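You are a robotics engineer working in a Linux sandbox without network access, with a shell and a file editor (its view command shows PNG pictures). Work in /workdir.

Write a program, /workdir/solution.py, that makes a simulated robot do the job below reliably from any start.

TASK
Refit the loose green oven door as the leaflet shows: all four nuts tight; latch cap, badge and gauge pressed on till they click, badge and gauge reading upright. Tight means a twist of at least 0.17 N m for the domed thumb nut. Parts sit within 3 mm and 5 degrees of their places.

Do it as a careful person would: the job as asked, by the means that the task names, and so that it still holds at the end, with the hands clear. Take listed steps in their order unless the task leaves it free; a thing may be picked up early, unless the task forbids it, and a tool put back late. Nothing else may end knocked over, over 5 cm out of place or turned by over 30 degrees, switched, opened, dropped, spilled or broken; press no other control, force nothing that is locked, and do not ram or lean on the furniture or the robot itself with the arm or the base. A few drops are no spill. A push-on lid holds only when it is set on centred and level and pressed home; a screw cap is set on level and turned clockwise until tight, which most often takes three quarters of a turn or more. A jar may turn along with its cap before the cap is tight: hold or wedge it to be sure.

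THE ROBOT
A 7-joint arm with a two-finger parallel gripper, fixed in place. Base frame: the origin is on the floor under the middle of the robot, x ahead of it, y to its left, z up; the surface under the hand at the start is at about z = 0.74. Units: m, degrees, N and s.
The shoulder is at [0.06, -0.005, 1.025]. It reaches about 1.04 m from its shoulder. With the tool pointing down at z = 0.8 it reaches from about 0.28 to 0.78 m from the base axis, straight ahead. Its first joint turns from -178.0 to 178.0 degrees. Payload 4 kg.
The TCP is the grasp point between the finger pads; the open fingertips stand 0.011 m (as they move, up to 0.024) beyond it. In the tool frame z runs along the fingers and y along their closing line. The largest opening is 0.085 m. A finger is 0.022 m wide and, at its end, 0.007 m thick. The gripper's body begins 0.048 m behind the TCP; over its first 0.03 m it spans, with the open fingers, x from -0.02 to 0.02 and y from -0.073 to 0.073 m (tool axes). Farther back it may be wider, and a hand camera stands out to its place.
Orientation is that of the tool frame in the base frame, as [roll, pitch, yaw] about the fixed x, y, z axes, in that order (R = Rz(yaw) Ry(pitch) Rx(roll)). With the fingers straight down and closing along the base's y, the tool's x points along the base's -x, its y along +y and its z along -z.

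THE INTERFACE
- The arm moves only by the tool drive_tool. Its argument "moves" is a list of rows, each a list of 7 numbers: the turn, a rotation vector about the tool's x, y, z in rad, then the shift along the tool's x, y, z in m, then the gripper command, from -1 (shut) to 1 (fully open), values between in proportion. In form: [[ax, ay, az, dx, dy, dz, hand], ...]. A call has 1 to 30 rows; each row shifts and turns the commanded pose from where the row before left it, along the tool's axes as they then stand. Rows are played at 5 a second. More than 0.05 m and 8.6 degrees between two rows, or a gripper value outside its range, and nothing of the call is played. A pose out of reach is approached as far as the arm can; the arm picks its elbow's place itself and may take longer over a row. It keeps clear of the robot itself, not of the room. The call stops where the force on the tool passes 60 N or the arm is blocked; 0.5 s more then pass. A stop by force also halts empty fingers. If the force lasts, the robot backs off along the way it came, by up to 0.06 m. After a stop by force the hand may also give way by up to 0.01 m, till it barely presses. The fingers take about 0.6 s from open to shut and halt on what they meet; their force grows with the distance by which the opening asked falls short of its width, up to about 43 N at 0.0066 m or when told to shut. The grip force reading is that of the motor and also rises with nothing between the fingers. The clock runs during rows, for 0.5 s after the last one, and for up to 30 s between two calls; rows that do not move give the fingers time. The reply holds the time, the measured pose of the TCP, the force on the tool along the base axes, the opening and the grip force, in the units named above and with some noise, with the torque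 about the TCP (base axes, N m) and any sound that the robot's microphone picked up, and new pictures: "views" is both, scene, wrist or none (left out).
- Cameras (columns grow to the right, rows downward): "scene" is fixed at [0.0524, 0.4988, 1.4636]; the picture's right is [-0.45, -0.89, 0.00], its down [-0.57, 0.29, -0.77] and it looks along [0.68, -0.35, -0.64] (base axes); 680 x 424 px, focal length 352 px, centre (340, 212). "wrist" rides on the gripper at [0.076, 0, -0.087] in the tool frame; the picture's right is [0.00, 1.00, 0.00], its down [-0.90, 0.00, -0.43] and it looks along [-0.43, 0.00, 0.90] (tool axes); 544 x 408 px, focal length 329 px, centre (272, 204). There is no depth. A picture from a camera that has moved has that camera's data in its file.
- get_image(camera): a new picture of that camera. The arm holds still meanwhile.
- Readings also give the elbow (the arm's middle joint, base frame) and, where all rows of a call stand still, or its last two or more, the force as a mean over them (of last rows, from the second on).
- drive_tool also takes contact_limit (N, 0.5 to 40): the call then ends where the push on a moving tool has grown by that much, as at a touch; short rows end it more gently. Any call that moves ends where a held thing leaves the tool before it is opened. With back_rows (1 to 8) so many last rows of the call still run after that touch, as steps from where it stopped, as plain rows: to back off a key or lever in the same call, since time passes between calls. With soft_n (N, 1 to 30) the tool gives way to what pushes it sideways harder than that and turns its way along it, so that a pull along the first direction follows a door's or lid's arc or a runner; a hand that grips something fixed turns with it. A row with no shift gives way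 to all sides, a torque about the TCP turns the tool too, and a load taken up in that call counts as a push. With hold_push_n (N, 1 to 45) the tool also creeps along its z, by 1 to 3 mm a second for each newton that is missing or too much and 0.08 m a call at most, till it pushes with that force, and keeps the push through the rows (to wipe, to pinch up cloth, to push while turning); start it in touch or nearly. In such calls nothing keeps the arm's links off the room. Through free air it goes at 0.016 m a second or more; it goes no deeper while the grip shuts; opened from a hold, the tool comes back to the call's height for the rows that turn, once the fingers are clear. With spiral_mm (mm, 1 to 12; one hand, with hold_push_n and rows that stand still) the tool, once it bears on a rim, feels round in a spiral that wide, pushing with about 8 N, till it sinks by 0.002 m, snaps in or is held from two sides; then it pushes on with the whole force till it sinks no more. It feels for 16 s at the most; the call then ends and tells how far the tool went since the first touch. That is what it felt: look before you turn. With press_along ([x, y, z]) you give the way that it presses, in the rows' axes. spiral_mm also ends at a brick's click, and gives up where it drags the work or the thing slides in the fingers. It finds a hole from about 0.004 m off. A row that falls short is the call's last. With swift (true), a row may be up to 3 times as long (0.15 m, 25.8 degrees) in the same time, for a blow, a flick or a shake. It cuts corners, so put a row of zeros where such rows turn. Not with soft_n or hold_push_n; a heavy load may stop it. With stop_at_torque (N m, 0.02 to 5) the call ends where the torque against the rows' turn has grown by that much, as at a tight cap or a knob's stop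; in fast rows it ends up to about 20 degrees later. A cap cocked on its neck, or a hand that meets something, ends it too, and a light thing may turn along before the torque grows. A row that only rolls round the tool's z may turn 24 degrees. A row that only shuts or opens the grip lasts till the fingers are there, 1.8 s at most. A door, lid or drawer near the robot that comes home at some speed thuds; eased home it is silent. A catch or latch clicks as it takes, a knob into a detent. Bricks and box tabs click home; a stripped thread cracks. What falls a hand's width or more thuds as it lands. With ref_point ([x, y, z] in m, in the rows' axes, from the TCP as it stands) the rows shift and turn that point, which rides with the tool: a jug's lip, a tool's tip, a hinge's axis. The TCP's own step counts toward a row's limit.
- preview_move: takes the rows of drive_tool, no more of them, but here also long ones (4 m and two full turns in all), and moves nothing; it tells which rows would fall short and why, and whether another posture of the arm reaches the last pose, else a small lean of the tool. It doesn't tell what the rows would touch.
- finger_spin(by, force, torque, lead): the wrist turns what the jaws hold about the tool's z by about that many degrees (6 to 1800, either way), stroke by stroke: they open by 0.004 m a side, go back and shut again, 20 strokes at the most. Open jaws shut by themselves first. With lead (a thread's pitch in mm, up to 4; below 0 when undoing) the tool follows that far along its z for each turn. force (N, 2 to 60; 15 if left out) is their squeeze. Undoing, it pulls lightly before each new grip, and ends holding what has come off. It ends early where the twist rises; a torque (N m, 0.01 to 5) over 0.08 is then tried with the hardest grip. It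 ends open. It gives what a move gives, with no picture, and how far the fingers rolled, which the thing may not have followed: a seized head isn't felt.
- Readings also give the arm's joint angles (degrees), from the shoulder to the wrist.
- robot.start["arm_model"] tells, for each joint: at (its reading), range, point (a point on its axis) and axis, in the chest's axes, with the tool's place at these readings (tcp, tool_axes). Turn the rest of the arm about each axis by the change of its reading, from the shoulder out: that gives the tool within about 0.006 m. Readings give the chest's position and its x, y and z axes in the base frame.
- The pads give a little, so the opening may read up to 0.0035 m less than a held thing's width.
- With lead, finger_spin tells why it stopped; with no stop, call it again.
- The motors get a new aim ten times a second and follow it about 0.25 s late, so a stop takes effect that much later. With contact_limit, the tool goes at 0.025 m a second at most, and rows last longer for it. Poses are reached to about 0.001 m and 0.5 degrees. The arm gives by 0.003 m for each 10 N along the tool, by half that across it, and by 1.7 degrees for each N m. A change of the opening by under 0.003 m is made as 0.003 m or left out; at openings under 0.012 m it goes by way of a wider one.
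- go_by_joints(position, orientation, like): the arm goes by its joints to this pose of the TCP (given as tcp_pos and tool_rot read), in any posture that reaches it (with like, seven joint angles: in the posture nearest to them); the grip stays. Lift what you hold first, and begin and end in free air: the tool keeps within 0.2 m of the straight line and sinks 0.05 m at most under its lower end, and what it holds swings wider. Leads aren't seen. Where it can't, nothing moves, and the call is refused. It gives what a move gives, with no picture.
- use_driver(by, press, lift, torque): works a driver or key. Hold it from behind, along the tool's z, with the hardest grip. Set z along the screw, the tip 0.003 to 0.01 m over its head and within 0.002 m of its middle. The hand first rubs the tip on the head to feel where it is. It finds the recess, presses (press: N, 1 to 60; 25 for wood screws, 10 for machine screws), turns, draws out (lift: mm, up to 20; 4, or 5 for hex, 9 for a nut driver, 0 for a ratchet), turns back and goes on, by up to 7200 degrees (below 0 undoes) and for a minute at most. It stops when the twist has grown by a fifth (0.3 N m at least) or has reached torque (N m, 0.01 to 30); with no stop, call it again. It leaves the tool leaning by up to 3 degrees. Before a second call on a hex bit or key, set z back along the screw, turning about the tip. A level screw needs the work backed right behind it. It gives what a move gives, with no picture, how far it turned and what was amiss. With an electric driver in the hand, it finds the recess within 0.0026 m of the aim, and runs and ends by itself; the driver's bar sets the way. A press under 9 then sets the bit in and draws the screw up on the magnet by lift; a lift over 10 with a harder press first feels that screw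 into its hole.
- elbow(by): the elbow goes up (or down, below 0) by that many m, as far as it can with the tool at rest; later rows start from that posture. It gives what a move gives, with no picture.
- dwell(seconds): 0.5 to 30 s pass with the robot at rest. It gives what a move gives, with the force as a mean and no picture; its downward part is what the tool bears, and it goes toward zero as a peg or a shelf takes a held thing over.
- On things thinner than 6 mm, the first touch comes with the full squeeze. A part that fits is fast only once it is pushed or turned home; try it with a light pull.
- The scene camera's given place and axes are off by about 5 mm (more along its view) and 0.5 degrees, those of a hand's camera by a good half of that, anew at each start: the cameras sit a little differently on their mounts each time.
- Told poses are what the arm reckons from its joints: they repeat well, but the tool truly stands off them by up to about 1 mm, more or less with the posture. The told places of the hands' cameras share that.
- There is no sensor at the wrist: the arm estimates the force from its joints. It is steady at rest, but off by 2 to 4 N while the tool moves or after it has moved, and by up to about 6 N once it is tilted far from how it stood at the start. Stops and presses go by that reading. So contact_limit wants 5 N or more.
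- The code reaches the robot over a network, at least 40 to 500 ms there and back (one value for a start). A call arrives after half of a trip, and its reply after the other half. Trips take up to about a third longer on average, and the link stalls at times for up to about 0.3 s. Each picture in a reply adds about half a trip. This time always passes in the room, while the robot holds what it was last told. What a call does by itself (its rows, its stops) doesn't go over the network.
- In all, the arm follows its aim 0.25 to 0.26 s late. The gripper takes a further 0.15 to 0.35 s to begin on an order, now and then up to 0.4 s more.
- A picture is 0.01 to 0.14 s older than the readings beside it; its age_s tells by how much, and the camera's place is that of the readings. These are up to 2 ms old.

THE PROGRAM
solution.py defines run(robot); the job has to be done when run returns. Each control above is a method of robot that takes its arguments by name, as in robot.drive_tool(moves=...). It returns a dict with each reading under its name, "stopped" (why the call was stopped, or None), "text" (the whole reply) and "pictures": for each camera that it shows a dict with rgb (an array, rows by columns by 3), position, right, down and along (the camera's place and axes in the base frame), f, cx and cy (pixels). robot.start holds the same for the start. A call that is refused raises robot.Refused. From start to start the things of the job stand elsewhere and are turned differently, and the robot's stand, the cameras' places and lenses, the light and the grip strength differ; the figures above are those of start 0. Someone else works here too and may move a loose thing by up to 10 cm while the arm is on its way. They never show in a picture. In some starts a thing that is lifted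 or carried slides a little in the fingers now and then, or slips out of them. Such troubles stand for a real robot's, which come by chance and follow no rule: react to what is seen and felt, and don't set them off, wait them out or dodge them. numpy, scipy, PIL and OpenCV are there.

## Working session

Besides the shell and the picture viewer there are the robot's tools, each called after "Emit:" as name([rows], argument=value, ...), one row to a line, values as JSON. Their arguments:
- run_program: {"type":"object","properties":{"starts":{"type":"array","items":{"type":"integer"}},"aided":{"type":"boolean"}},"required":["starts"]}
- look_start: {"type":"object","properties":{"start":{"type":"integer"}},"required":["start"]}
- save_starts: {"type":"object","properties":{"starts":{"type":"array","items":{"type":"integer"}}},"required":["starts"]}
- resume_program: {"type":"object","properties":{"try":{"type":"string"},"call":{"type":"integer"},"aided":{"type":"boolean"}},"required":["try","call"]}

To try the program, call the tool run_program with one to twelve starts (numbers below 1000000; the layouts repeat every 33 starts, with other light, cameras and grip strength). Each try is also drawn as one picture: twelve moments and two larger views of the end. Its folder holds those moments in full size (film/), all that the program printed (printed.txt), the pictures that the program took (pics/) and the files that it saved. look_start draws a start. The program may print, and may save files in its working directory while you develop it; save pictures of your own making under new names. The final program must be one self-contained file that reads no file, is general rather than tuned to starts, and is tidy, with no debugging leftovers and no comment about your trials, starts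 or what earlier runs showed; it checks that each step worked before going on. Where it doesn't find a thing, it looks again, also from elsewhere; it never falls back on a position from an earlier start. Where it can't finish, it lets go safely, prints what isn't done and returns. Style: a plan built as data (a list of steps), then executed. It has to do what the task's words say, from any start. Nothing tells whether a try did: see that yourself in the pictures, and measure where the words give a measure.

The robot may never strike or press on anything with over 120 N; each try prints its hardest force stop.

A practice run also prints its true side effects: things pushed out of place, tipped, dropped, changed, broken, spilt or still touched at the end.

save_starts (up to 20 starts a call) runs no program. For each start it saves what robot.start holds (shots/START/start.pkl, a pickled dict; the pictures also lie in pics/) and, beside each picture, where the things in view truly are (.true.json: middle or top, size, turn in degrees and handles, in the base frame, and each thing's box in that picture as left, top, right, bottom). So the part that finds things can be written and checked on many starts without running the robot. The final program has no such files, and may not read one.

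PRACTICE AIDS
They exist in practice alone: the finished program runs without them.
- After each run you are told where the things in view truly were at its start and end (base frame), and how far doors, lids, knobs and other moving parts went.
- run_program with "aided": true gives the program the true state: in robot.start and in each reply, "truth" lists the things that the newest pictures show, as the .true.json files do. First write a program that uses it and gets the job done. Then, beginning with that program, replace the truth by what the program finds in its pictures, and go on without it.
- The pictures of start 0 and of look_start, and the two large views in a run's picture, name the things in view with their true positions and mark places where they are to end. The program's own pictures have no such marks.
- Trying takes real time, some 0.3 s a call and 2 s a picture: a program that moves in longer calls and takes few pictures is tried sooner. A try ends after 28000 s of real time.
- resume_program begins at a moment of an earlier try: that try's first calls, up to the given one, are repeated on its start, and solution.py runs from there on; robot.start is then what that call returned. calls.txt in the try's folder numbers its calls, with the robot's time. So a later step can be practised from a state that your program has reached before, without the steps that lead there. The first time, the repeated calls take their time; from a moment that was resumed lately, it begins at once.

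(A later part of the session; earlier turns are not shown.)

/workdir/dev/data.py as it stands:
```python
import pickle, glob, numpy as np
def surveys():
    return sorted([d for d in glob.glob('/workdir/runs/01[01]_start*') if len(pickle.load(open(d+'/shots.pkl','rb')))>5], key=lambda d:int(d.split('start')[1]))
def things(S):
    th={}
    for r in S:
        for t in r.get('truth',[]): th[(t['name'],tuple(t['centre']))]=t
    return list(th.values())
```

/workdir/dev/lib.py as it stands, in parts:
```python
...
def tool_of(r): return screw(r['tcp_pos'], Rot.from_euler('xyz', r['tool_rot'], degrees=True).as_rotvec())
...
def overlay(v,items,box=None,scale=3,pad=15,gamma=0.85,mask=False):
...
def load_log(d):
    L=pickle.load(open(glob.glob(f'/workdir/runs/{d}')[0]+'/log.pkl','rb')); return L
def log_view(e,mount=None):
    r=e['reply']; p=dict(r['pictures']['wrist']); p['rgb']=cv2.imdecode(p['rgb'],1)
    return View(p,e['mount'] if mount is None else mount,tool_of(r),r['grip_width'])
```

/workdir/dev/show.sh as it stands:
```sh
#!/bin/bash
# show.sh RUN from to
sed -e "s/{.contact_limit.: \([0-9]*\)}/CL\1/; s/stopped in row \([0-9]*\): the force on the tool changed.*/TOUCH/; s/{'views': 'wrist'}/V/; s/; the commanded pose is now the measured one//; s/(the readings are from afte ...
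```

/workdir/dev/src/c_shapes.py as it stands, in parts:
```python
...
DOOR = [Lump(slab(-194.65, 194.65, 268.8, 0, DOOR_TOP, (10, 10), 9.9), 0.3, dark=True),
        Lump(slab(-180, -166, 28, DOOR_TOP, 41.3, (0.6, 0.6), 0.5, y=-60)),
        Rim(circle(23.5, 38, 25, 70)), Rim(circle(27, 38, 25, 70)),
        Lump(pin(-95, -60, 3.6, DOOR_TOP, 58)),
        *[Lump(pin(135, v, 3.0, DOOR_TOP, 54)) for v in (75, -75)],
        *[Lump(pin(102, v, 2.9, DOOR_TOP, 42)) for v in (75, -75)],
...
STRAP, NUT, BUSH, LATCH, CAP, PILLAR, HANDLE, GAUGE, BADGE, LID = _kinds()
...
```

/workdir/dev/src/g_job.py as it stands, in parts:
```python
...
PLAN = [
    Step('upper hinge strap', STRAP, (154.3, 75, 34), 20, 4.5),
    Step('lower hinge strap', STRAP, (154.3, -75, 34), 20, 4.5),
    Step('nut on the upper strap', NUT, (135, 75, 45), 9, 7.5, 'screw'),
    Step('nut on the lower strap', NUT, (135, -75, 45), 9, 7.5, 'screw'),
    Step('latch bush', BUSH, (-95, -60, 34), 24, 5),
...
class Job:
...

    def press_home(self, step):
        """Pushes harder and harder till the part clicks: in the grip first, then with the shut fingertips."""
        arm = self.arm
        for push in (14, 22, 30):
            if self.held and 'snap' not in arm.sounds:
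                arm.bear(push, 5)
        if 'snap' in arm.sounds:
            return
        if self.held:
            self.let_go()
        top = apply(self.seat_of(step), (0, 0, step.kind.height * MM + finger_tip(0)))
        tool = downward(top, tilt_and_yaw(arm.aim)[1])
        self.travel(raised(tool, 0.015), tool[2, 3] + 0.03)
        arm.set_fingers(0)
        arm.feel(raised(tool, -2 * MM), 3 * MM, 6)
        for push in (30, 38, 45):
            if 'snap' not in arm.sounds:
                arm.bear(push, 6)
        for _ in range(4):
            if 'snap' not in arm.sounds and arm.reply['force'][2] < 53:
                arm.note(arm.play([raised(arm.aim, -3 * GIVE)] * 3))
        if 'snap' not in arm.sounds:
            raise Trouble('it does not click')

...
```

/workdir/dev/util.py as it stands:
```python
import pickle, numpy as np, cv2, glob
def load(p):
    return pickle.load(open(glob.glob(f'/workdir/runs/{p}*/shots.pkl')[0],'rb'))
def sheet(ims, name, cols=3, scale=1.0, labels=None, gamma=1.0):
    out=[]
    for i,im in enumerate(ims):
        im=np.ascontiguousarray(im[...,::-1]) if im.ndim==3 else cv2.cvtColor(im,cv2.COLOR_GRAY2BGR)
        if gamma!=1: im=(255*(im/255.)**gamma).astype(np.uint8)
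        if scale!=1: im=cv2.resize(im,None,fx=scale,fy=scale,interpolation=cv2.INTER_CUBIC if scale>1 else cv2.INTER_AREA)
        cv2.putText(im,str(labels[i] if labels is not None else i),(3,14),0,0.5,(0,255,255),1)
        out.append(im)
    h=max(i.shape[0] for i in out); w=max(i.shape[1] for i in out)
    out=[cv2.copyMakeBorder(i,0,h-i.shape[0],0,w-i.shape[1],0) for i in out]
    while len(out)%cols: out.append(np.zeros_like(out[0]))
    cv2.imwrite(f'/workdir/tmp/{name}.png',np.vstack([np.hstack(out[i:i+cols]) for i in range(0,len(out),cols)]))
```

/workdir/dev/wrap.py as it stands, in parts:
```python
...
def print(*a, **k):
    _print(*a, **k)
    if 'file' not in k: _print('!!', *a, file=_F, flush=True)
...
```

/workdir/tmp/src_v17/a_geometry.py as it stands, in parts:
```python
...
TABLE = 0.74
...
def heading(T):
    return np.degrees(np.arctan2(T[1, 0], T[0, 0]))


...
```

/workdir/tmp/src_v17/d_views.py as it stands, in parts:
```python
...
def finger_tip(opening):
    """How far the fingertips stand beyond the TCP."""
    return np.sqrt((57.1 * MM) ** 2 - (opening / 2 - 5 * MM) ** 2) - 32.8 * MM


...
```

View /workdir/runs/025_start306/film.png

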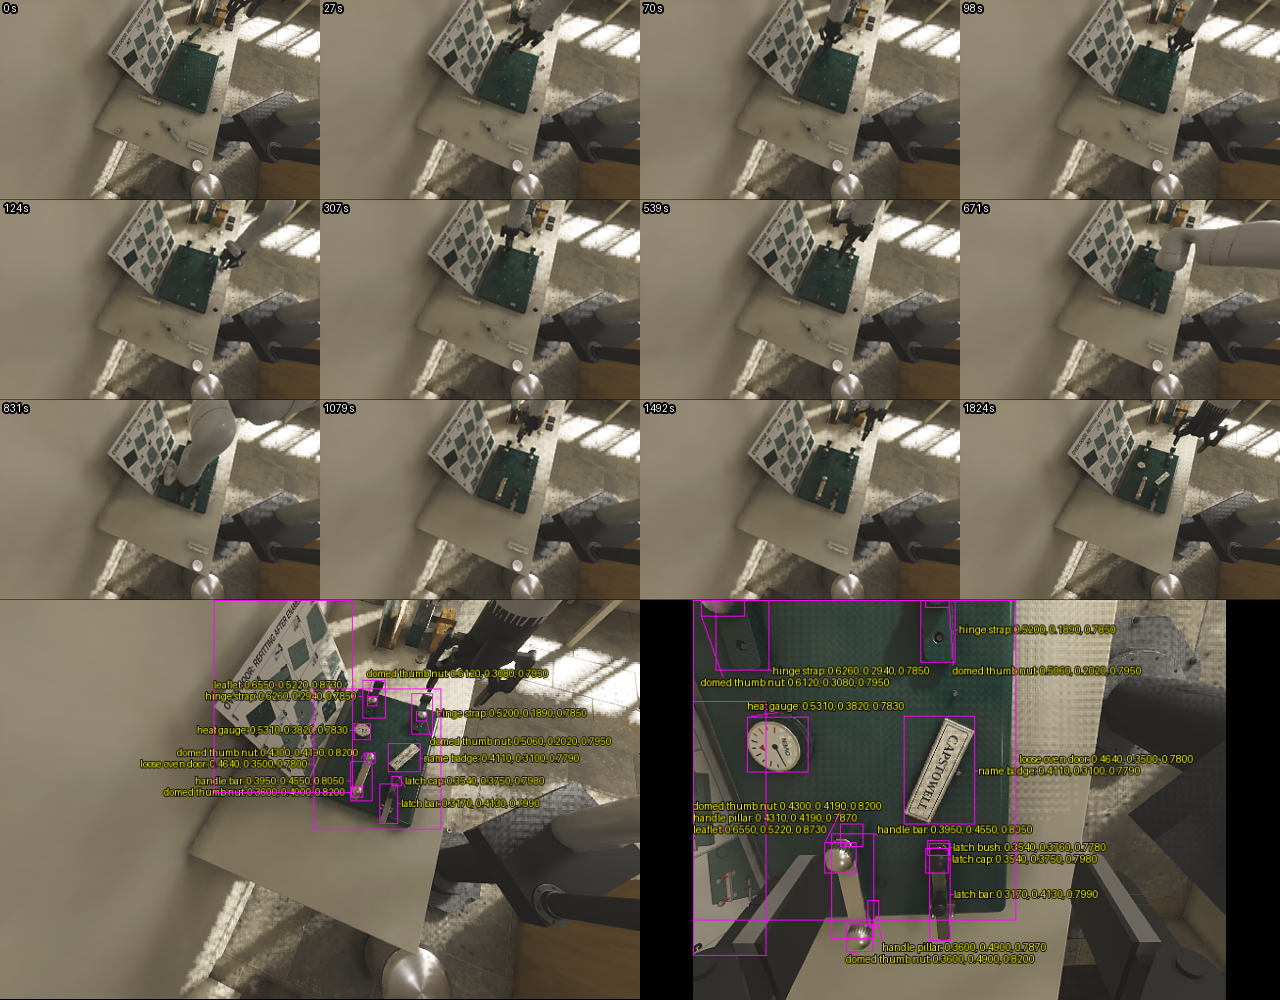

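```bash
cd /workdir/dev; cat lib.py | head -80; cat > /tmp/v1.py <<'EOF'
import sys; sys.path.insert(0,'/workdir/dev')
from lib import *
L=load_log('025_start306')
ims=[];labs=[]
for i in (343,354,356,368,369,370,372,374,375,379):
    e=L[i]; v=log_view(e)
    ims.append(cv2.imdecode(e['reply']['pictures']['wrist']['rgb'],1)); labs.append(str(i))
    for t in e['reply'].get('truth',[]) or []:
        if 'badge' in str(t.get('name','')): print(i,{k:t[k] for k in t if k not in('box',)})
sheet(ims,'a',cols=4,labels=labs)
EOF
python /tmp/v1.py
```

```text
import glob
for f in sorted(glob.glob('/workdir/dev/src/*.py')): exec(compile(open(f).read(),f,'exec'))
from util import sheet
from data import *
import time, sys
def tool_of(r): return screw(r['tcp_pos'], Rot.from_euler('xyz', r['tool_rot'], degrees=True).as_rotvec())
def view_of(r,mount=np.eye(4)): return View(r['pictures']['wrist'],mount,tool_of(r),r['grip_width'])
NAMES={'hinge strap':STRAP,'domed thumb nut':NUT,'latch bush':BUSH,'latch bar':LATCH,'latch cap':CAP,'handle pillar':PILLAR,'handle bar':HANDLE,'heat gauge':GAUGE,'name badge':BADGE,'model hotplate lid':LID}
def true_pose(t): return pose((*t['centre'][:2],t['foot_top_z'][0]),t['yaw'])
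def overlay(v,items,box=None,scale=3,pad=15,gamma=0.85,mask=False):
    uv=np.vstack([v.edges(s,T)[1] for s,T in items]+[np.zeros((0,2))])
    if box is None:
        if not len(uv): return np.zeros((10,10,3),np.uint8)
        box=np.r_[uv.min(0)-pad,uv.max(0)+pad]
    x0,y0,x1,y1=np.clip(np.array(box).astype(int),0,[543,407,544,408])
    rgb=v.rgb.copy()
    if mask: rgb[cv2.dilate(v.free,None)>v.free]=(0,255,255)
    im=cv2.resize((255*(rgb[y0:y1,x0:x1].clip(0,255)/255.)**gamma).astype(np.uint8),None,fx=scale,fy=scale,interpolation=cv2.INTER_CUBIC)
    for q in ((uv-[x0,y0]+.5)*scale-.5): cv2.circle(im,(int(q[0]*16),int(q[1]*16)),8,(255,0,255),-1,cv2.LINE_AA,4)
    return im
def load_log(d):
    L=pickle.load(open(glob.glob(f'/workdir/runs/{d}')[0]+'/log.pkl','rb')); return L
def log_view(e,mount=None):
    r=e['reply']; p=dict(r['pictures']['wrist']); p['rgb']=cv2.imdecode(p['rgb'],1)
    return View(p,e['mount'] if mount is None else mount,tool_of(r),r['grip_width'])
343 {'name': 'name badge', 'centre': [0.107, 0.501, 0.745], 'size': [0.1, 0.028, 0.01], 'yaw': 46.0, 'tilt': 0, 'foot_top_z': [0.74, 0.75]}
368 {'name': 'name badge', 'centre': [0.117, 0.467, 0.745], 'size': [0.1, 0.028, 0.01], 'yaw': -75.0, 'tilt': 0, 'foot_top_z': [0.74, 0.75]}
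369 {'name': 'name badge', 'centre': [0.117, 0.467, 0.745], 'size': [0.1, 0.028, 0.01], 'yaw': -75.0, 'tilt': 0, 'foot_top_z': [0.74, 0.75]}
370 {'name': 'name badge', 'centre': [0.117, 0.467, 0.745], 'size': [0.1, 0.028, 0.01], 'yaw': -75.0, 'tilt': 0, 'foot_top_z': [0.74, 0.75]}
372 {'name': 'name badge', 'centre': [0.117, 0.467, 0.745], 'size': [0.1, 0.028, 0.01], 'yaw': -75.0, 'tilt': 0, 'foot_top_z': [0.74, 0.75]}
374 {'name': 'name badge', 'centre': [0.117, 0.467, 0.745], 'size': [0.1, 0.028, 0.01], 'yaw': -75.0, 'tilt': 0, 'foot_top_z': [0.74, 0.75]}
375 {'name': 'name badge', 'centre': [0.117, 0.467, 0.745], 'size': [0.1, 0.028, 0.01], 'yaw': -75.0, 'tilt': 0, 'foot_top_z': [0.74, 0.75]}
379 {'name': 'name badge', 'centre': [0.392, 0.302, 0.795], 'size': [0.1, 0.028, 0.01], 'yaw': 135.0, 'tilt': 0, 'foot_top_z': [0.79, 0.8]}
```

View /workdir/tmp/a.png

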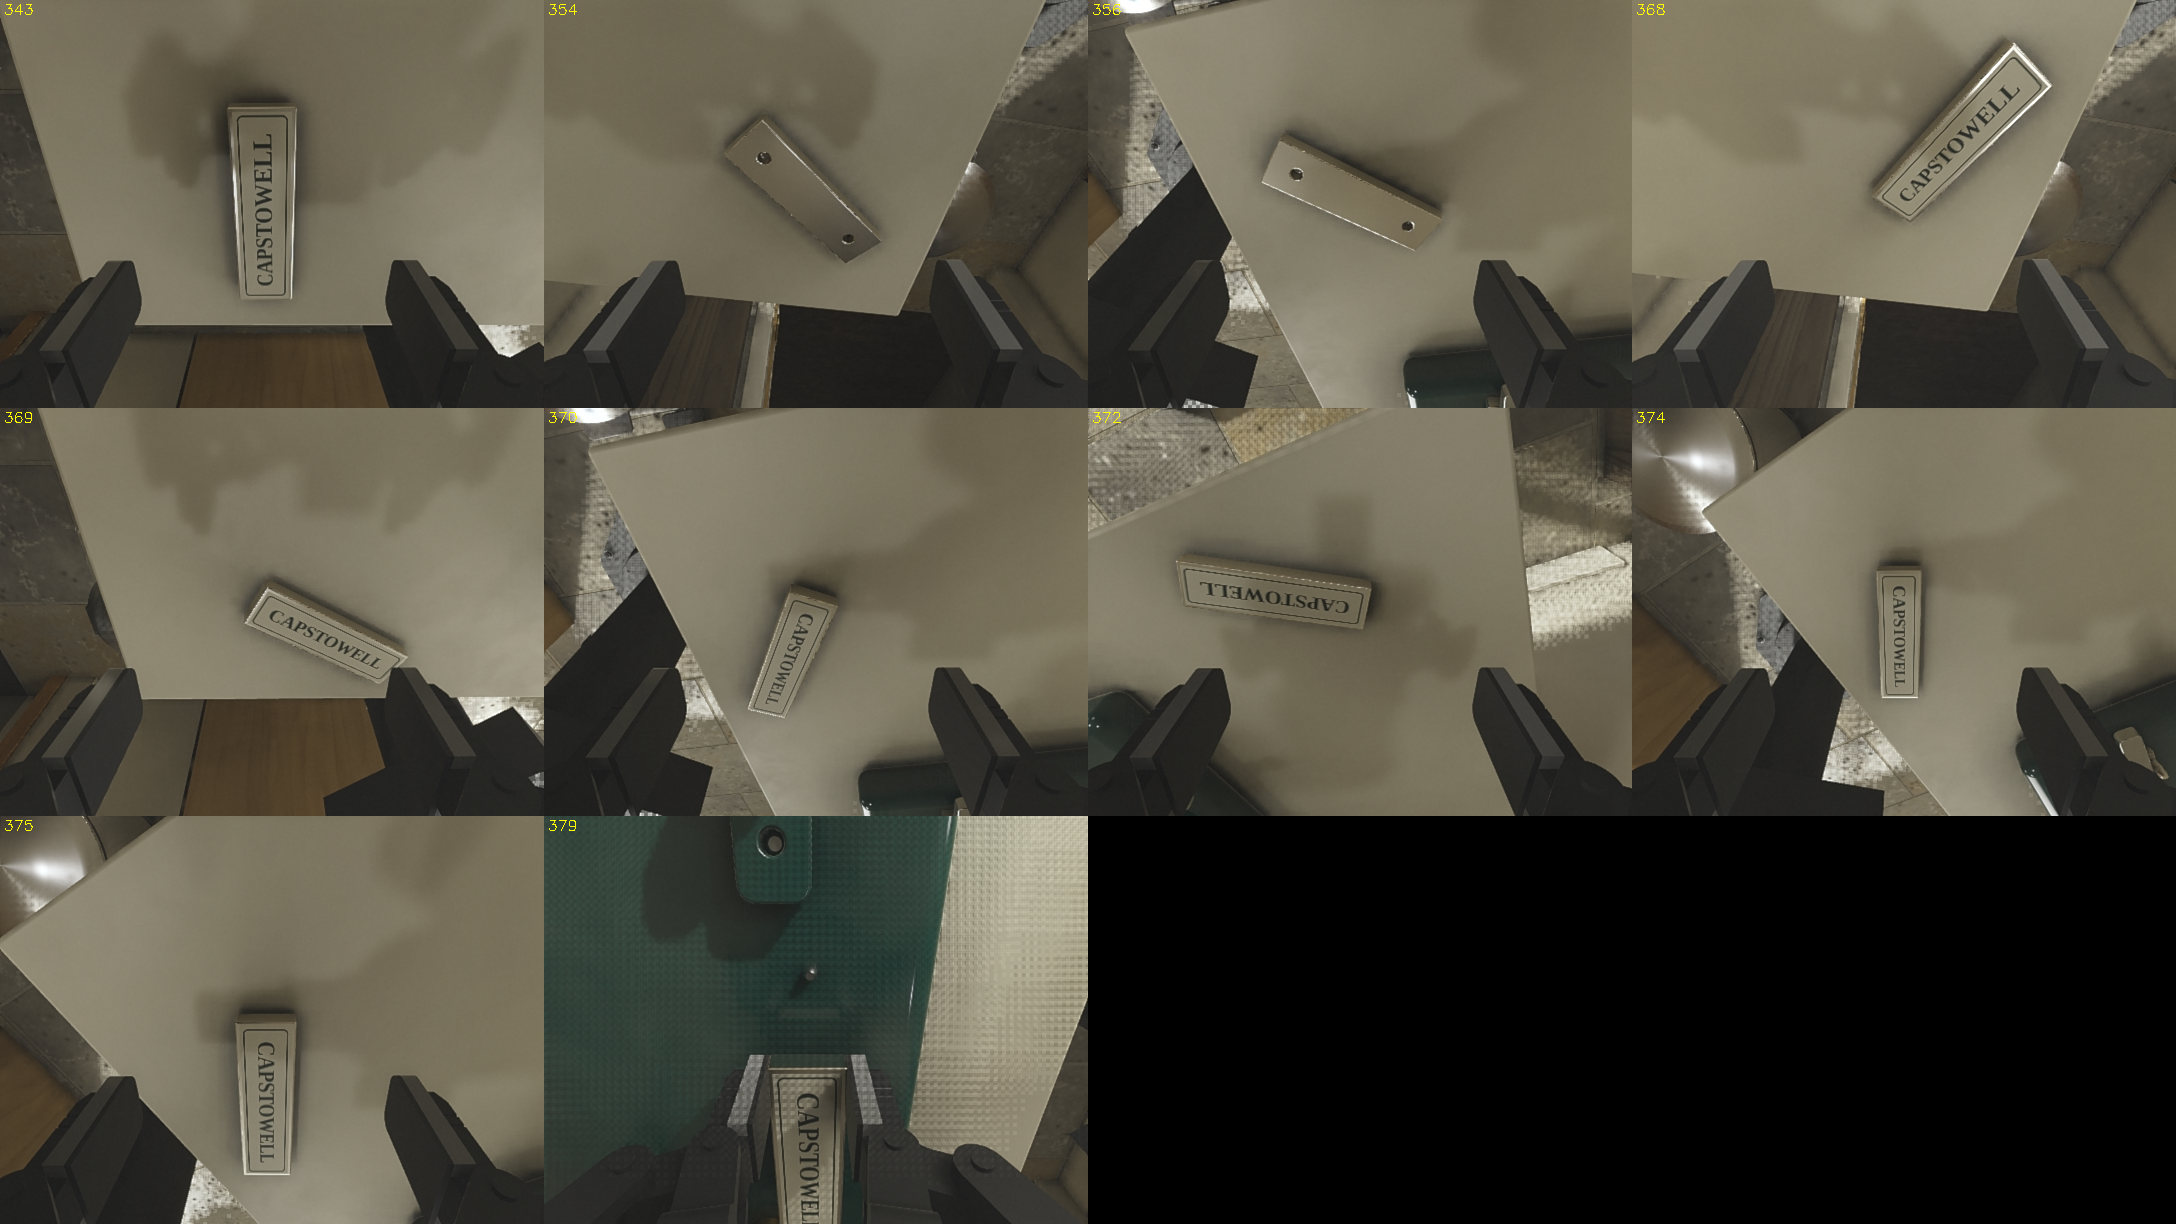

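```bash
cd /workdir/dev; grep -n "^== 1[23]\|^!!" ../runs/025_start315/log.txt; n=$(awk '/^== 13/{f=1} f&&/^  #/{print substr($1,2);exit}' ../runs/025_start315/log.txt); ./show.sh 025_start315 $n $((n+62)) 150
```

```text
395:== 12 heat gauge real 5460
425:== 13 name badge real 5616
475:!! name badge: it does not go onto its pins
541:!! name badge: it does not go onto its pins
599:!! The door is refitted.
  #255 1262s travel 12V uvz -378.5 58.6 124.0 F 1 0 1 w 85.1 J 69 64 -24 36 21 83 40  
     rec 0.58
     print 0.75 turn 180.0
  #256 1264s travel 5V uvz -377.0 58.3 64.1 F 0 1 1 w 85.1 J 68 67 -23 41 22 75 39  
     rec 0.65
     print 0.75 turn -0.0
  #257 1265s grasp 4 uvz -377.8 57.6 65.5 F -1 1 1 w 46.5 J 68 67 -23 41 22 75 40  
  #258 1268s grasp 8CL10 uvz -377.3 57.4 24.9 F 0 0 2 w 46.5 J 68 69 -23 43 22 71 39  
  #259 1270s shut_on 1 uvz -377.4 57.4 25.2 F 0 0 2 w 28.0 J 68 69 -23 43 22 71 39  
  #260 1276s travel 27V uvz 24.3 -86.9 73.8 F 0 0 0 w 28.0 J 47 36 14 105 -13 40 -70  
     fit check_grip 0.49 0.3 -0.1 -0.0 0.0 0.0 0.0
     fit check_grip 0.44 -0.5 -0.1 -0.0 0.0 0.0 0.0
     fit check_grip 0.48 -1.8 -0.1 -0.0 0.0 0.0 0.0
     fit check_grip 0.37 -0.5 -0.1 -0.0 0.0 0.0 0.0
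     fit check_grip 0.38 1.1 -0.1 -0.0 0.0 0.0 0.0
     fit sight_door 0.41 -0.0 -0.1 0.0 -0.0 -0.0 -0.0
  #261 1277s set_on 2 uvz 24.0 -84.9 70.3 F 0 -1 0 w 28.0 J 46 37 14 104 -13 40 -70  
  #262 1279s set_on 5CL6 uvz 24.9 -84.7 63.6 F 0 -1 1 w 28.0 J 46 38 13 104 -13 40 -70 TOUCH
  #263 1280s set_on 4{P: 10} uvz 24.9 -84.5 63.5 F 0 -2 10 w 28.0 J 46 38 13 104 -13 40 -70  
  #264 1288s set_on 3{P: 10 spiral_mm: 4} uvz 25.9 -84.5 63.6 F 0 -1 1 w 28.0 J 45 38 13 104 -13 40 -69 stopped in row 3: it sank and bears again or i
  #265 1289s set_on 1 uvz 25.8 -84.5 73.9 F 0 -1 0 w 28.0 J 45 37 13 104 -13 42 -69  
  #266 1290s travel 4V uvz 24.5 -84.9 73.6 F -1 0 0 w 28.0 J 46 36 14 104 -13 41 -70  
     fit check_grip 0.49 0.4 -0.1 -0.0 0.0 0.0 0.0
     fit check_grip 0.43 -0.4 -0.1 -0.0 0.0 0.0 0.0
     fit check_grip 0.48 -2.2 -0.1 -0.0 0.0 -0.0 0.0
     fit check_grip 0.36 -1.7 -0.1 -0.0 0.0 0.0 0.0
     fit check_grip 0.39 1.2 -0.1 -0.0 0.0 0.0 0.0
     fit sight_door 0.42 -0.0 -0.0 0.0 -0.0 -0.0 -0.0
  #267 1291s set_on 2 uvz 24.4 -84.9 69.8 F -1 0 0 w 28.0 J 46 37 14 104 -13 40 -70  
  #268 1293s set_on 5CL6 uvz 24.9 -84.7 63.8 F -1 0 2 w 28.0 J 46 38 13 104 -13 39 -70 TOUCH
  #269 1295s set_on 4{P: 10} uvz 25.0 -84.5 63.6 F 0 -1 9 w 28.0 J 46 38 13 104 -13 40 -70  
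  #270 1312s set_on 3{P: 10 spiral_mm: 4} uvz 26.0 -85.2 63.6 F -9 9 7 w 28.0 J 46 38 13 104 -14 39 -70  {the tool went since the first touch: 0.0001 
  #271 1313s ease_off 6 uvz 26.0 -85.0 63.7 F -8 8 5 w 28.0 J 46 38 13 104 -14 39 -70  
  #272 1314s set_on 1 uvz 34.3 -86.2 70.8 F 0 0 0 w 28.0 J 45 37 14 104 -13 40 -70  
  #273 1315s set_on 1 uvz 26.0 -85.0 73.5 F 0 -1 0 w 28.0 J 46 37 14 104 -13 41 -70  
  #274 1317s travel 4V uvz 24.4 -85.2 74.1 F -2 0 1 w 28.0 J 46 36 14 104 -13 41 -70  
     fit check_grip 0.49 -0.4 0.1 -0.0 -0.0 0.0 0.1
     fit check_grip 0.48 2.5 0.1 -0.0 -0.0 -0.0 0.1
     fit check_grip 0.44 -0.6 0.1 -0.0 -0.0 0.0 0.1
     fit check_grip 0.42 2.7 0.1 -0.0 -0.0 0.0 0.1
     fit check_grip 0.38 0.6 0.2 -0.0 -0.0 -0.0 0.1
     fit sight_door 0.42 0.0 0.0 -0.0 0.0 0.0 0.0
  #275 1318s set_on 2 uvz 24.4 -84.7 69.7 F -2 0 1 w 28.0 J 46 37 14 104 -13 40 -70  
  #276 1320s set_on 5CL6 uvz 25.1 -84.5 63.4 F -1 0 2 w 28.0 J 46 38 14 104 -13 40 -70 TOUCH
  #277 1321s set_on 4{P: 10} uvz 25.2 -84.2 63.3 F -3 -1 10 w 28.0 J 46 38 14 104 -13 40 -70  
  #278 1338s set_on 3{P: 10 spiral_mm: 4} uvz 26.4 -84.1 63.9 F -17 0 11 w 28.0 J 45 38 13 103 -13 41 -69  {the tool went since the first touch: 0.001
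  #279 1340s ease_off 6 uvz 26.4 -84.0 64.1 F -14 1 4 w 28.0 J 45 38 13 103 -13 41 -69  
  #280 1340s set_on 1 uvz 33.7 -79.5 72.4 F -2 0 0 w 28.0 J 45 37 14 102 -13 42 -69  
  #281 1342s set_on 1 uvz 26.4 -82.8 74.3 F 0 1 0 w 28.0 J 46 37 14 103 -13 43 -69  
!! name badge: it does not go onto its pins
  #282 1344s travel 10 uvz 310.4 -140.1 38.5 F 0 0 1 w 28.0 J 4 46 1 90 -1 44 1  
  #283 1346s put_down 5CL6 uvz 310.1 -140.1 28.3 F -1 0 1 w 28.0 J 4 48 1 90 -1 43 2 TOUCH
  #284 1348s let_go 1 uvz 310.0 -140.2 28.2 F -1 0 1 w 40.9 J 4 48 1 90 -1 43 2  
  #285 1349s let_go 5 uvz 309.8 -140.5 68.4 F 0 1 0 w 40.9 J 4 44 1 89 -1 48 1  
  #286 1354s travel 19V uvz 316.1 -156.2 93.3 F 0 1 0 w 85.1 J 13 41 26 94 -32 50 -89  
  #287 1357s travel 13V uvz 327.5 -137.3 93.2 F 0 0 0 w 85.1 J 4 47 9 76 -12 64 -28  
  #288 1360s travel 13V uvz 310.3 -122.1 92.8 F 0 0 -1 w 85.1 J 4 48 -6 75 10 64 30  
  #289 1364s travel 13V uvz 293.0 -135.8 93.7 F -1 -1 0 w 85.1 J -5 42 -24 93 31 50 90  
     rec 0.54 0.53 0.31 0.33 0.44 0.44
     print 0.77 turn -0.0
     print 0.78 turn -0.0
     print 0.78 turn -0.0
     print 0.77 turn -0.0
  #290 1369s travel 18V uvz 309.7 -140.6 125.5 F 0 0 0 w 85.1 J 4 39 1 86 -1 55 1  
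     rec 0.68
     print 0.79 turn -0.0
  #291 1371s travel 5V uvz 309.7 -140.1 65.8 F -1 1 1 w 85.1 J 4 44 1 88 -1 48 1  
     rec 0.68
     print 0.80 turn 0.0
  #292 1372s grasp 4 uvz 309.6 -140.1 65.9 F -1 1 1 w 46.5 J 4 44 1 88 -1 48 1  
  #293 1375s grasp 8CL10 uvz 309.3 -140.6 25.4 F -1 1 1 w 46.5 J 4 48 1 90 -1 43 1  
  #294 1376s shut_on 1 uvz 309.4 -140.5 25.7 F -1 1 1 w 28.0 J 4 48 1 90 -1 43 1  
  #295 1379s travel 11V uvz 24.1 -85.9 74.5 F 0 0 0 w 28.0 J 46 36 13 104 -12 41 -71  
     fit check_grip 0.52 0.8 0.1 -0.0 -0.0 0.0 0.0
     fit check_grip 0.46 0.1 0.1 -0.0 -0.0 0.0 0.0
     fit check_grip 0.50 -2.3 0.1 -0.0 -0.0 0.0 0.0
     fit check_grip 0.39 -1.4 0.1 -0.0 -0.0 0.0 0.0
     fit check_grip 0.40 1.5 0.1 -0.0 -0.0 -0.0 0.0
     fit sight_door 0.41 0.0 -0.0 0.0 -0.0 0.0 0.0
  #296 1381s set_on 2 uvz 24.4 -85.7 70.3 F 0 0 0 w 28.0 J 46 37 13 104 -12 40 -71  
  #297 1382s set_on 5CL6 uvz 24.3 -84.7 63.7 F 0 0 1 w 28.0 J 46 38 13 104 -13 39 -71 TOUCH
  #298 1384s set_on 4{P: 10} uvz 24.3 -84.2 63.5 F 0 -1 8 w 28.0 J 46 38 13 104 -13 39 -71  
  #299 1400s set_on 3{P: 10 spiral_mm: 4} uvz 25.0 -84.8 63.7 F 2 -1 9 w 28.0 J 46 38 13 104 -13 39 -71  {the tool went since the first touch: 0.0003 
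  #300 1402s ease_off 6 uvz 25.0 -84.8 63.7 F 3 0 5 w 28.0 J 46 38 13 104 -13 39 -71  
  #301 1403s set_on 1 uvz 23.6 -86.5 71.4 F 0 0 -1 w 28.0 J 46 37 14 104 -13 40 -72  
  #302 1404s set_on 1 uvz 25.5 -84.9 74.6 F 0 0 -1 w 28.0 J 46 36 14 104 -13 41 -71  
  #303 1405s travel 4V uvz 24.1 -85.0 74.4 F 0 -1 0 w 28.0 J 47 36 14 104 -12 41 -71  
     fit check_grip 0.52 0.1 -0.1 -0.0 0.0 0.0 0.1
     fit check_grip 0.45 0.6 -0.2 -0.0 0.0 0.0 0.1
     fit check_grip 0.52 -2.8 -0.2 -0.0 0.0 0.0 0.1
     fit check_grip 0.38 -0.7 -0.2 -0.0 0.0 0.0 0.1
     fit check_grip 0.41 0.9 -0.1 -0.0 0.0 -0.0 0.1
     fit sight_door 0.41 -0.0 0.0 -0.0 0.0 0.0 0.0
  #304 1407s set_on 2 uvz 24.2 -84.9 69.5 F 0 -1 0 w 28.0 J 46 37 14 104 -12 40 -71  
  #305 1408s set_on 5CL6 uvz 24.4 -84.5 63.8 F 0 -1 2 w 28.0 J 46 38 13 104 -13 39 -70 TOUCH
  #306 1410s set_on 4{P: 10} uvz 24.5 -84.3 63.5 F -1 -2 10 w 28.0 J 46 38 13 104 -13 40 -70  
  #307 1416s set_on 3{P: 10 spiral_mm: 4} uvz 24.0 -85.2 64.3 F 0 0 2 w 28.0 J 47 37 14 106 -13 38 -71 stopped in row 3: it sank and bears again or is
  #308 1417s set_on 1 uvz 24.0 -85.9 73.9 F 0 1 0 w 28.0 J 47 36 14 105 -12 39 -71  
  #309 1418s travel 4V uvz 23.7 -85.2 74.8 F -1 0 -1 w 28.0 J 46 36 14 104 -13 41 -71  
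     fit check_grip 0.52 0.4 0.1 -0.0 -0.0 0.0 0.1
     fit check_grip 0.46 -0.4 0.1 -0.0 -0.0 0.0 0.1
     fit check_grip 0.52 -2.4 0.1 -0.0 -0.0 0.0 0.1
     fit check_grip 0.39 -1.9 0.1 -0.0 -0.0 0.0 0.1
     fit check_grip 0.41 1.2 0.2 -0.0 -0.0 -0.0 0.0
     fit sight_door 0.42 0.0 0.2 -0.0 0.0 0.0 0.0
  #310 1420s set_on 2 uvz 23.0 -85.4 70.2 F -2 0 0 w 28.0 J 46 37 14 104 -13 40 -71  
  #311 1421s set_on 5CL6 uvz 24.3 -84.5 63.5 F 0 0 2 w 28.0 J 46 38 13 104 -13 39 -70 TOUCH
  #312 1423s set_on 4{P: 10} uvz 24.3 -84.4 63.4 F 0 -2 9 w 28.0 J 46 38 13 104 -13 39 -70  
  #313 1440s set_on 3{P: 10 spiral_mm: 4} uvz 24.9 -84.4 63.3 F -1 0 4 w 28.0 J 46 38 13 104 -13 39 -70  {the tool went since the first touch: 0.0004 
  #314 1440s set_on 1 uvz 25.1 -86.0 72.3 F 0 0 0 w 28.0 J 46 37 14 104 -13 41 -70  
!! name badge: it does not go onto its pins
  #315 1443s travel 10 uvz 309.7 -140.9 38.5 F -1 1 0 w 28.0 J 4 46 1 90 -1 44 1  
  #316 1445s put_down 5CL6 uvz 309.5 -140.4 28.1 F 0 0 1 w 28.0 J 4 48 1 90 -1 43 1 TOUCH
  #317 1447s let_go 1 uvz 309.4 -140.5 28.1 F 0 0 0 w 40.9 J 4 48 1 90 -1 43 1  
```

```bash
cd /workdir/dev; n=$(awk '/^== 12/{f=1} f&&/^  #/{print substr($1,2);exit}' ../runs/025_start306/log.txt); ./show.sh 025_start306 $((n+4)) $((n+36)) 150
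```

```text
  #256 1292s shut_on 1 uvz -430.4 -160.7 28.6 F -1 -3 1 w 43.6 J 77 52 -25 85 27 49 8  
  #257 1294s travel 24V uvz -393.8 -141.0 132.8 F -2 -2 0 w 30.4 J 72 42 -26 83 20 59 6 stopped in row 5: the held thing left the tool {stopped in row
!! heat gauge: the arm was stopped on its way: stopped in row 5: the held thing left the tool
  #258 1295s let_go 1 uvz -393.5 -141.0 133.2 F -1 -1 0 w 43.2 J 72 42 -26 83 20 59 6  
  #259 1297s let_go 5 uvz -393.8 -141.2 173.0 F 1 -1 0 w 43.2 J 72 39 -27 80 18 65 7  
  #260 1300s travel 13V uvz -390.3 -128.7 230.9 F -2 -1 0 w 84.8 J 91 30 -3 82 16 63 -73  
  #261 1303s travel 10V uvz -403.4 -131.7 231.5 F -1 -1 0 w 84.8 J 72 28 -23 89 15 52 -12  
  #262 1306s travel 10V uvz -406.7 -143.8 231.9 F -2 -1 1 w 84.8 J 56 37 -45 81 15 63 49  
  #263 1308s travel elbow{by: 0.2} uvz -406.9 -143.9 231.6 F -1 1 0 w 84.8 J 77 30 -6 82 -11 62 69  {out of reach approached as far as the arm can: ro
  #264 1314s travel 25V uvz -417.8 -167.8 93.3 F -1 -2 1 w 84.8 J 108 44 35 92 -39 55 -84  
  #265 1315s travel elbow{by: 0.2} uvz -417.8 -167.5 94.2 F 0 -2 1 w 84.8 J 96 40 16 91 -24 49 -96  {out of reach approached as far as the arm can: ro
  #266 1319s travel 13V uvz -436.8 -156.3 93.5 F 0 -1 2 w 84.8 J 88 49 -2 72 -3 66 -35  
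  #267 1322s travel 13V uvz -452.2 -173.1 93.6 F -1 -1 1 w 84.8 J 88 50 -16 73 18 66 25  
  #268 1325s travel 13V uvz -433.2 -168.2 95.9 F 0 -2 1 w 84.8 J 68 53 -42 78 28 64 102  
     rec 0.48
     print 0.81 turn 137.5
     print 0.89 turn 137.5
     print 0.88 turn 137.0
     print 0.85 turn 137.5
  #269 1330s travel elbow{by: 0.2} uvz -433.4 -168.4 95.4 F -3 0 1 w 84.8 J 86 46 -5 78 -3 60 125  {out of reach approached as far as the arm can: row
  #270 1334s travel 17V uvz -434.1 -173.5 128.6 F -2 -1 1 w 84.8 J 107 42 25 83 -19 60 27  
     rec 0.49
     print 0.87 turn -0.5
  #271 1336s travel 5V uvz -434.6 -173.8 69.1 F -1 -1 1 w 84.8 J 106 46 24 86 -22 52 29  
     rec 0.55
     print 0.88 turn -0.0
  #272 1338s grasp 4 uvz -434.6 -173.8 69.4 F -1 -1 1 w 62.0 J 106 46 24 86 -22 52 29  
  #273 1340s grasp 8CL10 uvz -435.5 -174.3 29.0 F 0 0 1 w 62.0 J 105 50 22 88 -23 47 30  
  #274 1342s shut_on 1 uvz -435.1 -174.9 29.1 F -1 0 0 w 43.6 J 105 50 22 88 -23 47 30  
  #275 1347s travel 23V uvz 24.3 72.8 78.4 F -2 -1 0 w 43.6 J 62 61 53 68 -47 73 -44  
     fit check_grip 0.25 1.8 0.1 -0.0 0.0 -0.0 -0.0
     fit check_grip 0.28 -3.6 -0.0 0.0 -0.0 -0.0 0.0
     fit check_grip 0.25 -3.1 0.1 0.0 0.0 -0.0 -0.0
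     fit check_grip 0.28 1.3 -0.0 -0.0 0.0 -0.0 0.0
     fit check_grip 0.14 -0.1 -0.1 -0.0 0.0 -0.0 -0.0
     print 0.78 turn 2.5
     fit sight_door 0.56 -0.0 -0.5 -0.0 -0.0 -0.0 -0.0
  #276 1349s set_on 2 uvz 24.3 69.7 73.5 F 0 0 0 w 43.6 J 62 61 54 69 -48 72 -46  
  #277 1351s set_on 5CL6 uvz 25.6 69.5 67.2 F -2 -1 0 w 43.6 J 62 61 53 69 -48 71 -46 TOUCH
  #278 1352s set_on 4{P: 10} uvz 25.6 69.6 67.0 F -2 -3 9 w 43.6 J 62 61 53 69 -48 71 -46  
  #279 1357s set_on 3{P: 10 spiral_mm: 4} uvz 25.5 68.2 67.6 F -1 -1 2 w 43.6 J 63 60 53 72 -48 68 -45 stopped in row 3: it sank and bears again or is
  #280 1358s set_on 1 uvz 25.2 67.7 76.6 F -3 -1 -1 w 43.6 J 63 59 53 72 -47 69 -45  
  #281 1360s travel 4V uvz 25.2 69.7 77.2 F -1 -1 2 w 43.6 J 62 60 53 69 -47 72 -47  
     fit check_grip 0.22 2.0 0.1 -0.0 0.0 -0.0 -0.0
     fit check_grip 0.29 -3.6 0.0 0.0 -0.0 -0.0 0.0
     fit check_grip 0.39 0.6 0.0 0.0 -0.0 0.0 0.0
     fit check_grip 0.29 1.3 -0.0 0.0 -0.0 0.0 -0.0
     fit check_grip 0.23 -0.7 0.0 0.0 -0.0 -0.0 0.0
     print 0.19 turn -7.0
     fit sight_door 0.57 -0.0 -0.5 -0.0 -0.0 0.0 -0.0
  #282 1361s set_on 2 uvz 19.8 67.9 73.3 F -1 -2 1 w 43.6 J 62 60 51 70 -45 70 -40  
  #283 1363s set_on 5CL6 uvz 19.7 68.4 71.0 F -2 -2 1 w 43.6 J 62 60 51 70 -45 70 -40 TOUCH
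  #284 1364s set_on 4{P: 10} uvz 19.9 68.7 70.9 F -4 -3 10 w 43.6 J 62 60 50 69 -45 70 -40  
  #285 1371s set_on 3{P: 10 spiral_mm: 4} uvz 12.1 72.1 70.8 F -5 -4 8 w 43.6 J 62 60 50 69 -45 70 -41  {the tool went since the first touch: -0.0032 
  #286 1373s ease_off 6 uvz 12.1 72.1 70.8 F -2 -2 4 w 43.6 J 62 60 50 69 -44 70 -41  
  #287 1374s set_on 1 uvz 12.7 70.9 74.0 F -1 -1 0 w 43.6 J 62 60 50 68 -44 70 -41  
  #288 1375s set_on 1 uvz 12.0 72.4 77.2 F -1 0 0 w 43.6 J 62 59 50 69 -44 70 -41  
```

```bash
cd /workdir/dev; ./show.sh 025_start315 327 349 150 | grep -v "fit check"; cat > /tmp/st.py <<'EOF'
import sys,glob,pickle,os; sys.path.insert(0,'/workdir/dev')
from lib import *
import collections
out=collections.defaultdict(list)
for d in sorted(glob.glob('/workdir/runs/0*_start*')):
    if not os.path.exists(d+'/log.pkl') or int(os.path.basename(d)[:3])<8: continue
    try: L=pickle.load(open(d+'/log.pkl','rb'))
    except Exception as ex: continue
    for si in (6,12,13):
        s=''
        for e in L[1:]:
            if e.get('step')!=si or e['where'] not in (['set_on'],['press_home']): continue
            kw=e['kw']; r=e['reply']
            if 'tcp_pos' not in r: continue
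            if not('contact_limit' in kw or 'hold_push_n' in kw or r.get('heard')): continue
            if e['in_hand'] is not None:
                T=tool_of(r)@e['in_hand']; g=(T[2,3]-TABLE)*1000-PLAN[si].seat[2]
            else: g=(r['tcp_pos'][2]-finger_tip(0)-TABLE)*1000-PLAN[si].seat[2]-PLAN[si].kind.height
            tag='|T' if 'contact_limit' in kw else ('S' if 'spiral_mm' in kw else 'P%d'%kw.get('hold_push_n',0))
            s+=' %s%s:%.1f%s'%(tag,'' if e['in_hand'] is not None else 'f',g,'*' if 'snap' in str(r.get('heard','')) else '')
        if s: out[si].append(os.path.basename(d).replace('start','')+s)
pickle.dump(dict(out),open('/tmp/st.pkl','wb'))
for l in out[13]: print(l[:200])
EOF
python /tmp/st.py
```

```text
  #327 1476s shut_on 1 uvz 310.2 -139.7 25.8 F 1 0 0 w 28.0 J 4 48 1 90 -1 43 1  
  #328 1479s travel 11V uvz 25.2 -86.9 74.5 F -1 0 0 w 28.0 J 46 36 13 104 -12 40 -70  
     fit sight_door 0.41 0.0 0.3 -0.0 0.0 0.0 0.0
  #329 1480s set_on 2 uvz 25.1 -85.1 70.4 F 0 0 0 w 28.0 J 46 37 13 104 -12 40 -70  
  #330 1482s set_on 5CL6 uvz 25.0 -84.7 61.3 F -1 1 2 w 28.0 J 46 38 13 104 -12 39 -70 TOUCH
  #331 1483s set_on 4{P: 10} uvz 24.9 -84.5 61.2 F -1 0 9 w 28.0 J 46 38 13 104 -12 39 -70  
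  #332 1485s press_home 5{P: 14} uvz 25.0 -84.2 61.2 F -2 0 13 w 28.0 J 46 38 13 104 -13 39 -70  
  #333 1486s press_home 5{P: 22} uvz 25.1 -84.2 61.1 F -3 -1 21 w 28.0 J 46 38 13 104 -13 39 -70  
  #334 1488s press_home 5{P: 30} uvz 25.2 -84.1 60.9 F -5 -2 29 w 28.0 J 46 38 13 104 -13 39 -70  
  #335 1490s ease_off 6 uvz 25.3 -84.1 61.0 F -1 0 13 w 28.0 J 46 38 13 104 -13 39 -70  
  #336 1492s let_go 1 uvz 25.2 -84.6 61.0 F -1 0 1 w 41.2 J 46 38 13 104 -13 39 -70  
  #337 1493s let_go 5 uvz 25.5 -85.9 94.9 F -1 0 -1 w 41.2 J 47 34 14 103 -11 44 -71  
  #338 1494s let_go 2 uvz 24.9 -84.2 100.8 F -1 0 -1 w 41.2 J 47 34 14 103 -11 45 -72  
  #339 1495s travel 3 uvz 24.7 -85.4 82.4 F -1 1 0 w 41.2 J 46 36 14 104 -12 42 -71  
  #340 1497s press_home 1 uvz 24.7 -85.4 82.7 F -1 1 0 w 0.0 J 46 36 14 104 -12 42 -71  
  #341 1499s press_home 6CL6 uvz 24.5 -84.5 68.2 F -1 0 1 w 0.0 J 46 37 13 104 -12 40 -71 TOUCH
  #342 1501s press_home 6{P: 30} uvz 24.4 -84.2 67.4 F -8 -5 29 w 0.0 J 46 37 13 104 -13 40 -71  
  #343 1503s press_home 6{P: 38} uvz 24.6 -84.7 66.7 F -10 -8 38 w 0.0 J 46 37 13 104 -13 40 -70  {heard: snap}
  #344 1504s ease_off 6 uvz 25.0 -84.4 66.9 F -5 -3 17 w 0.0 J 46 37 13 104 -13 40 -70  
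  #345 1507s let_go 1 uvz 25.2 -84.8 67.2 F -1 -1 1 w 12.9 J 46 37 13 104 -12 40 -70  
  #346 1508s let_go 5 uvz 24.4 -84.6 98.5 F 0 0 0 w 12.9 J 47 34 14 103 -11 45 -72  
  #347 1509s let_go 2 uvz 25.2 -84.5 107.1 F 0 1 -1 w 12.9 J 47 33 15 102 -11 46 -72  
  #348 1511s travel 3V uvz 25.4 -84.6 147.7 F 0 0 0 w 84.8 J 48 29 16 100 -10 52 -73  
     fit inspect 0.69 -0.3 0.2 -0.0 -0.0 -0.0 -0.1
     print 0.79 turn 0.0
  #349 1513s withdraw 2 uvz 24.9 -84.4 239.3 F 0 0 1 w 84.8 J 49 23 17 91 -7 67 -75  
!! The door is refitted.
real 7398
012_4 |T:1.7 P14:1.2 P22:0.8 P30:-0.2*
013_108 |T:1.0 P14:0.8 P22:0.7 P30:-0.2*
013_109 |T:1.4 P14:1.2 P22:1.1 P30:1.0 |Tf:1.2 P30f:0.4 P38f:-0.5*
013_111 |T:1.4 P14:1.3 P22:1.2 P30:1.0 |Tf:0.5 P30f:-0.9*
013_112 |T:1.1 P14:0.8 P22:-0.1*
013_117 |T:1.2 P14:0.9 P22:-0.2*
013_124 |T:1.7 P14:1.3 P22:1.2 P30:-0.0*
015_170 |T:5.9 P10:5.8 S:1.5 P14:-0.3*
015_174 |T:5.6 P10:1.0 P14:1.0 P22:0.9 P30:-0.3*
015_176 |T:1.3 P14:1.1 P22:1.1 P30:1.0 |Tf:1.2 P30f:0.3 P38f:-0.6*
015_178 |T:1.2 P14:0.5 P22:-0.4*
015_184 |T:1.4 P14:1.3 P22:1.3 P30:1.1 |Tf:1.2 P30f:0.4 P38f:-0.5*
015_195 |T:1.5 P14:1.3 P22:1.2 P30:1.1 |Tf:1.1 P30f:0.4 P38f:-0.6*
015_197 |T:1.3 P14:1.2 P22:0.1*
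025_301 |T:1.2 P14:1.0 P22:0.1*
025_302 |T:1.2 P14:1.0 P22:0.8 P30:-0.2*
025_304 |T:1.0 P14:0.8 P22:0.7 P30:-0.3*
025_306 |T:5.5 P10:5.3 S:0.1 P14:0.1 P22:0.0 P30:-0.3 |Tf:2.8 P30f:2.2 P38f:2.1 P45f:2.0 |Tf:3.3 P30f:1.8 P38f:1.7 P45f:1.6 |Tf:3.0 P30f:-0.6 P38f:-0.6 P45f:-0.7 |Tf:-0.1 P30f:-0.5 P38f:-0.6 P45f:-0.8
025_307 |T:1.3 P14:1.1 P22:1.0 P30:0.9 |Tf:0.7 P30f:-0.1 P38f:-1.0*
025_308 |T:1.2 P14:1.1 P22:1.0 P30:0.9 |Tf:0.9 P30f:0.1 P38f:-0.9*
025_309 |T:5.9 P10:5.9 S:1.0 P14:0.8 P22:0.3 P30:-0.7*
025_310 |T:1.3 P14:1.0 P22:0.8 P30:0.0*
025_315 |T:4.4 P10:4.3 S:4.4 |T:4.6 P10:4.4 S:4.4 |T:4.2 P10:4.1 S:4.7 |T:4.0 P10:3.8 S:4.0 |T:4.1 P10:3.8 S:4.6 |T:3.8 P10:3.7 S:3.6 |T:1.5 P10:1.4 P14:1.4 P22:1.3 P30:1.1 |Tf:0.1 P30f:-0.7 P38f:-1.4
025_316 |T:1.0 P14:0.6 P22:0.6 P30:-0.1*
025_319 |T:0.9 P14:-0.1*
025_329 |T:5.6 P10:5.8 S:1.0 P14:0.5 P22:0.5 P30:-0.8*
```

```bash
cd /workdir/dev; cat > /tmp/v1.py <<'EOF'
import sys; sys.path.insert(0,'/workdir/dev')
from lib import *
L=load_log('025_start315')
ims=[];labs=[]
for i in (256,260,266,274,291,295,303,328,348):
    e=L[i]; v=log_view(e)
    tr={t['name']:t for t in e['reply'].get('truth',[]) or []}
    T=e['fits'][0][2]
    b=tr.get('name badge'); d=tr.get('loose oven door')
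    print(i, b and (b['centre'],b['yaw'],b['tilt']), d and (d['centre'],d['yaw']), 'est',T[:3,3].round(4),round(heading(T),1),'door',e['door'][:2,3].round(4),round(heading(e['door']),1))
    ims.append(overlay(v,[(BADGE.shape,T),(DOOR[1:],e['door'])],box=(150,100,400,408),scale=2)); labs.append(str(i))
sheet(ims,'a',cols=5,labels=labs)
EOF
python /tmp/v1.py
```

```text
256 ([0.236, 0.658, 0.745], 123.0, 0) ([0.463, 0.35, 0.78], -45.0) est [0.2343 0.6576 0.74  ] 123.5 door [0.4619 0.3509] -44.8
260 ([0.418, 0.272, 0.791], -45.0, 1) ([0.463, 0.35, 0.78], -45.0) est [0.4182 0.2717 0.7886] -44.9 door [0.4619 0.3509] -44.8
266 ([0.42, 0.273, 0.79], -45.0, 0) ([0.463, 0.35, 0.78], -45.0) est [0.42   0.2726 0.7884] -44.9 door [0.4619 0.3509] -44.8
274 ([0.419, 0.273, 0.791], -44.0, 0) ([0.463, 0.35, 0.78], -45.0) est [0.4195 0.2729 0.7889] -44.6 door [0.4619 0.3509] -44.8
291 ([0.583, 0.032, 0.745], 4.0, 0) None est [0.5823 0.033  0.74  ] 3.9 door [0.4619 0.3509] -44.8
295 ([0.419, 0.272, 0.791], -45.0, 0) ([0.463, 0.35, 0.78], -45.0) est [0.4193 0.2724 0.7888] -44.5 door [0.4619 0.3509] -44.8
303 ([0.42, 0.272, 0.791], -45.0, 0) ([0.463, 0.35, 0.78], -45.0) est [0.4198 0.2727 0.7887] -44.7 door [0.4619 0.3509] -44.8
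328 ([0.419, 0.271, 0.793], -45.0, 0) ([0.463, 0.35, 0.78], -45.0) est [0.4187 0.2718 0.7887] -44.5 door [0.4619 0.3509] -44.8
348 ([0.421, 0.272, 0.779], -45.0, 0) ([0.463, 0.35, 0.78], -45.0) est [0.4196 0.2733 0.774 ] -44.9 door [0.4619 0.3509] -44.8
```

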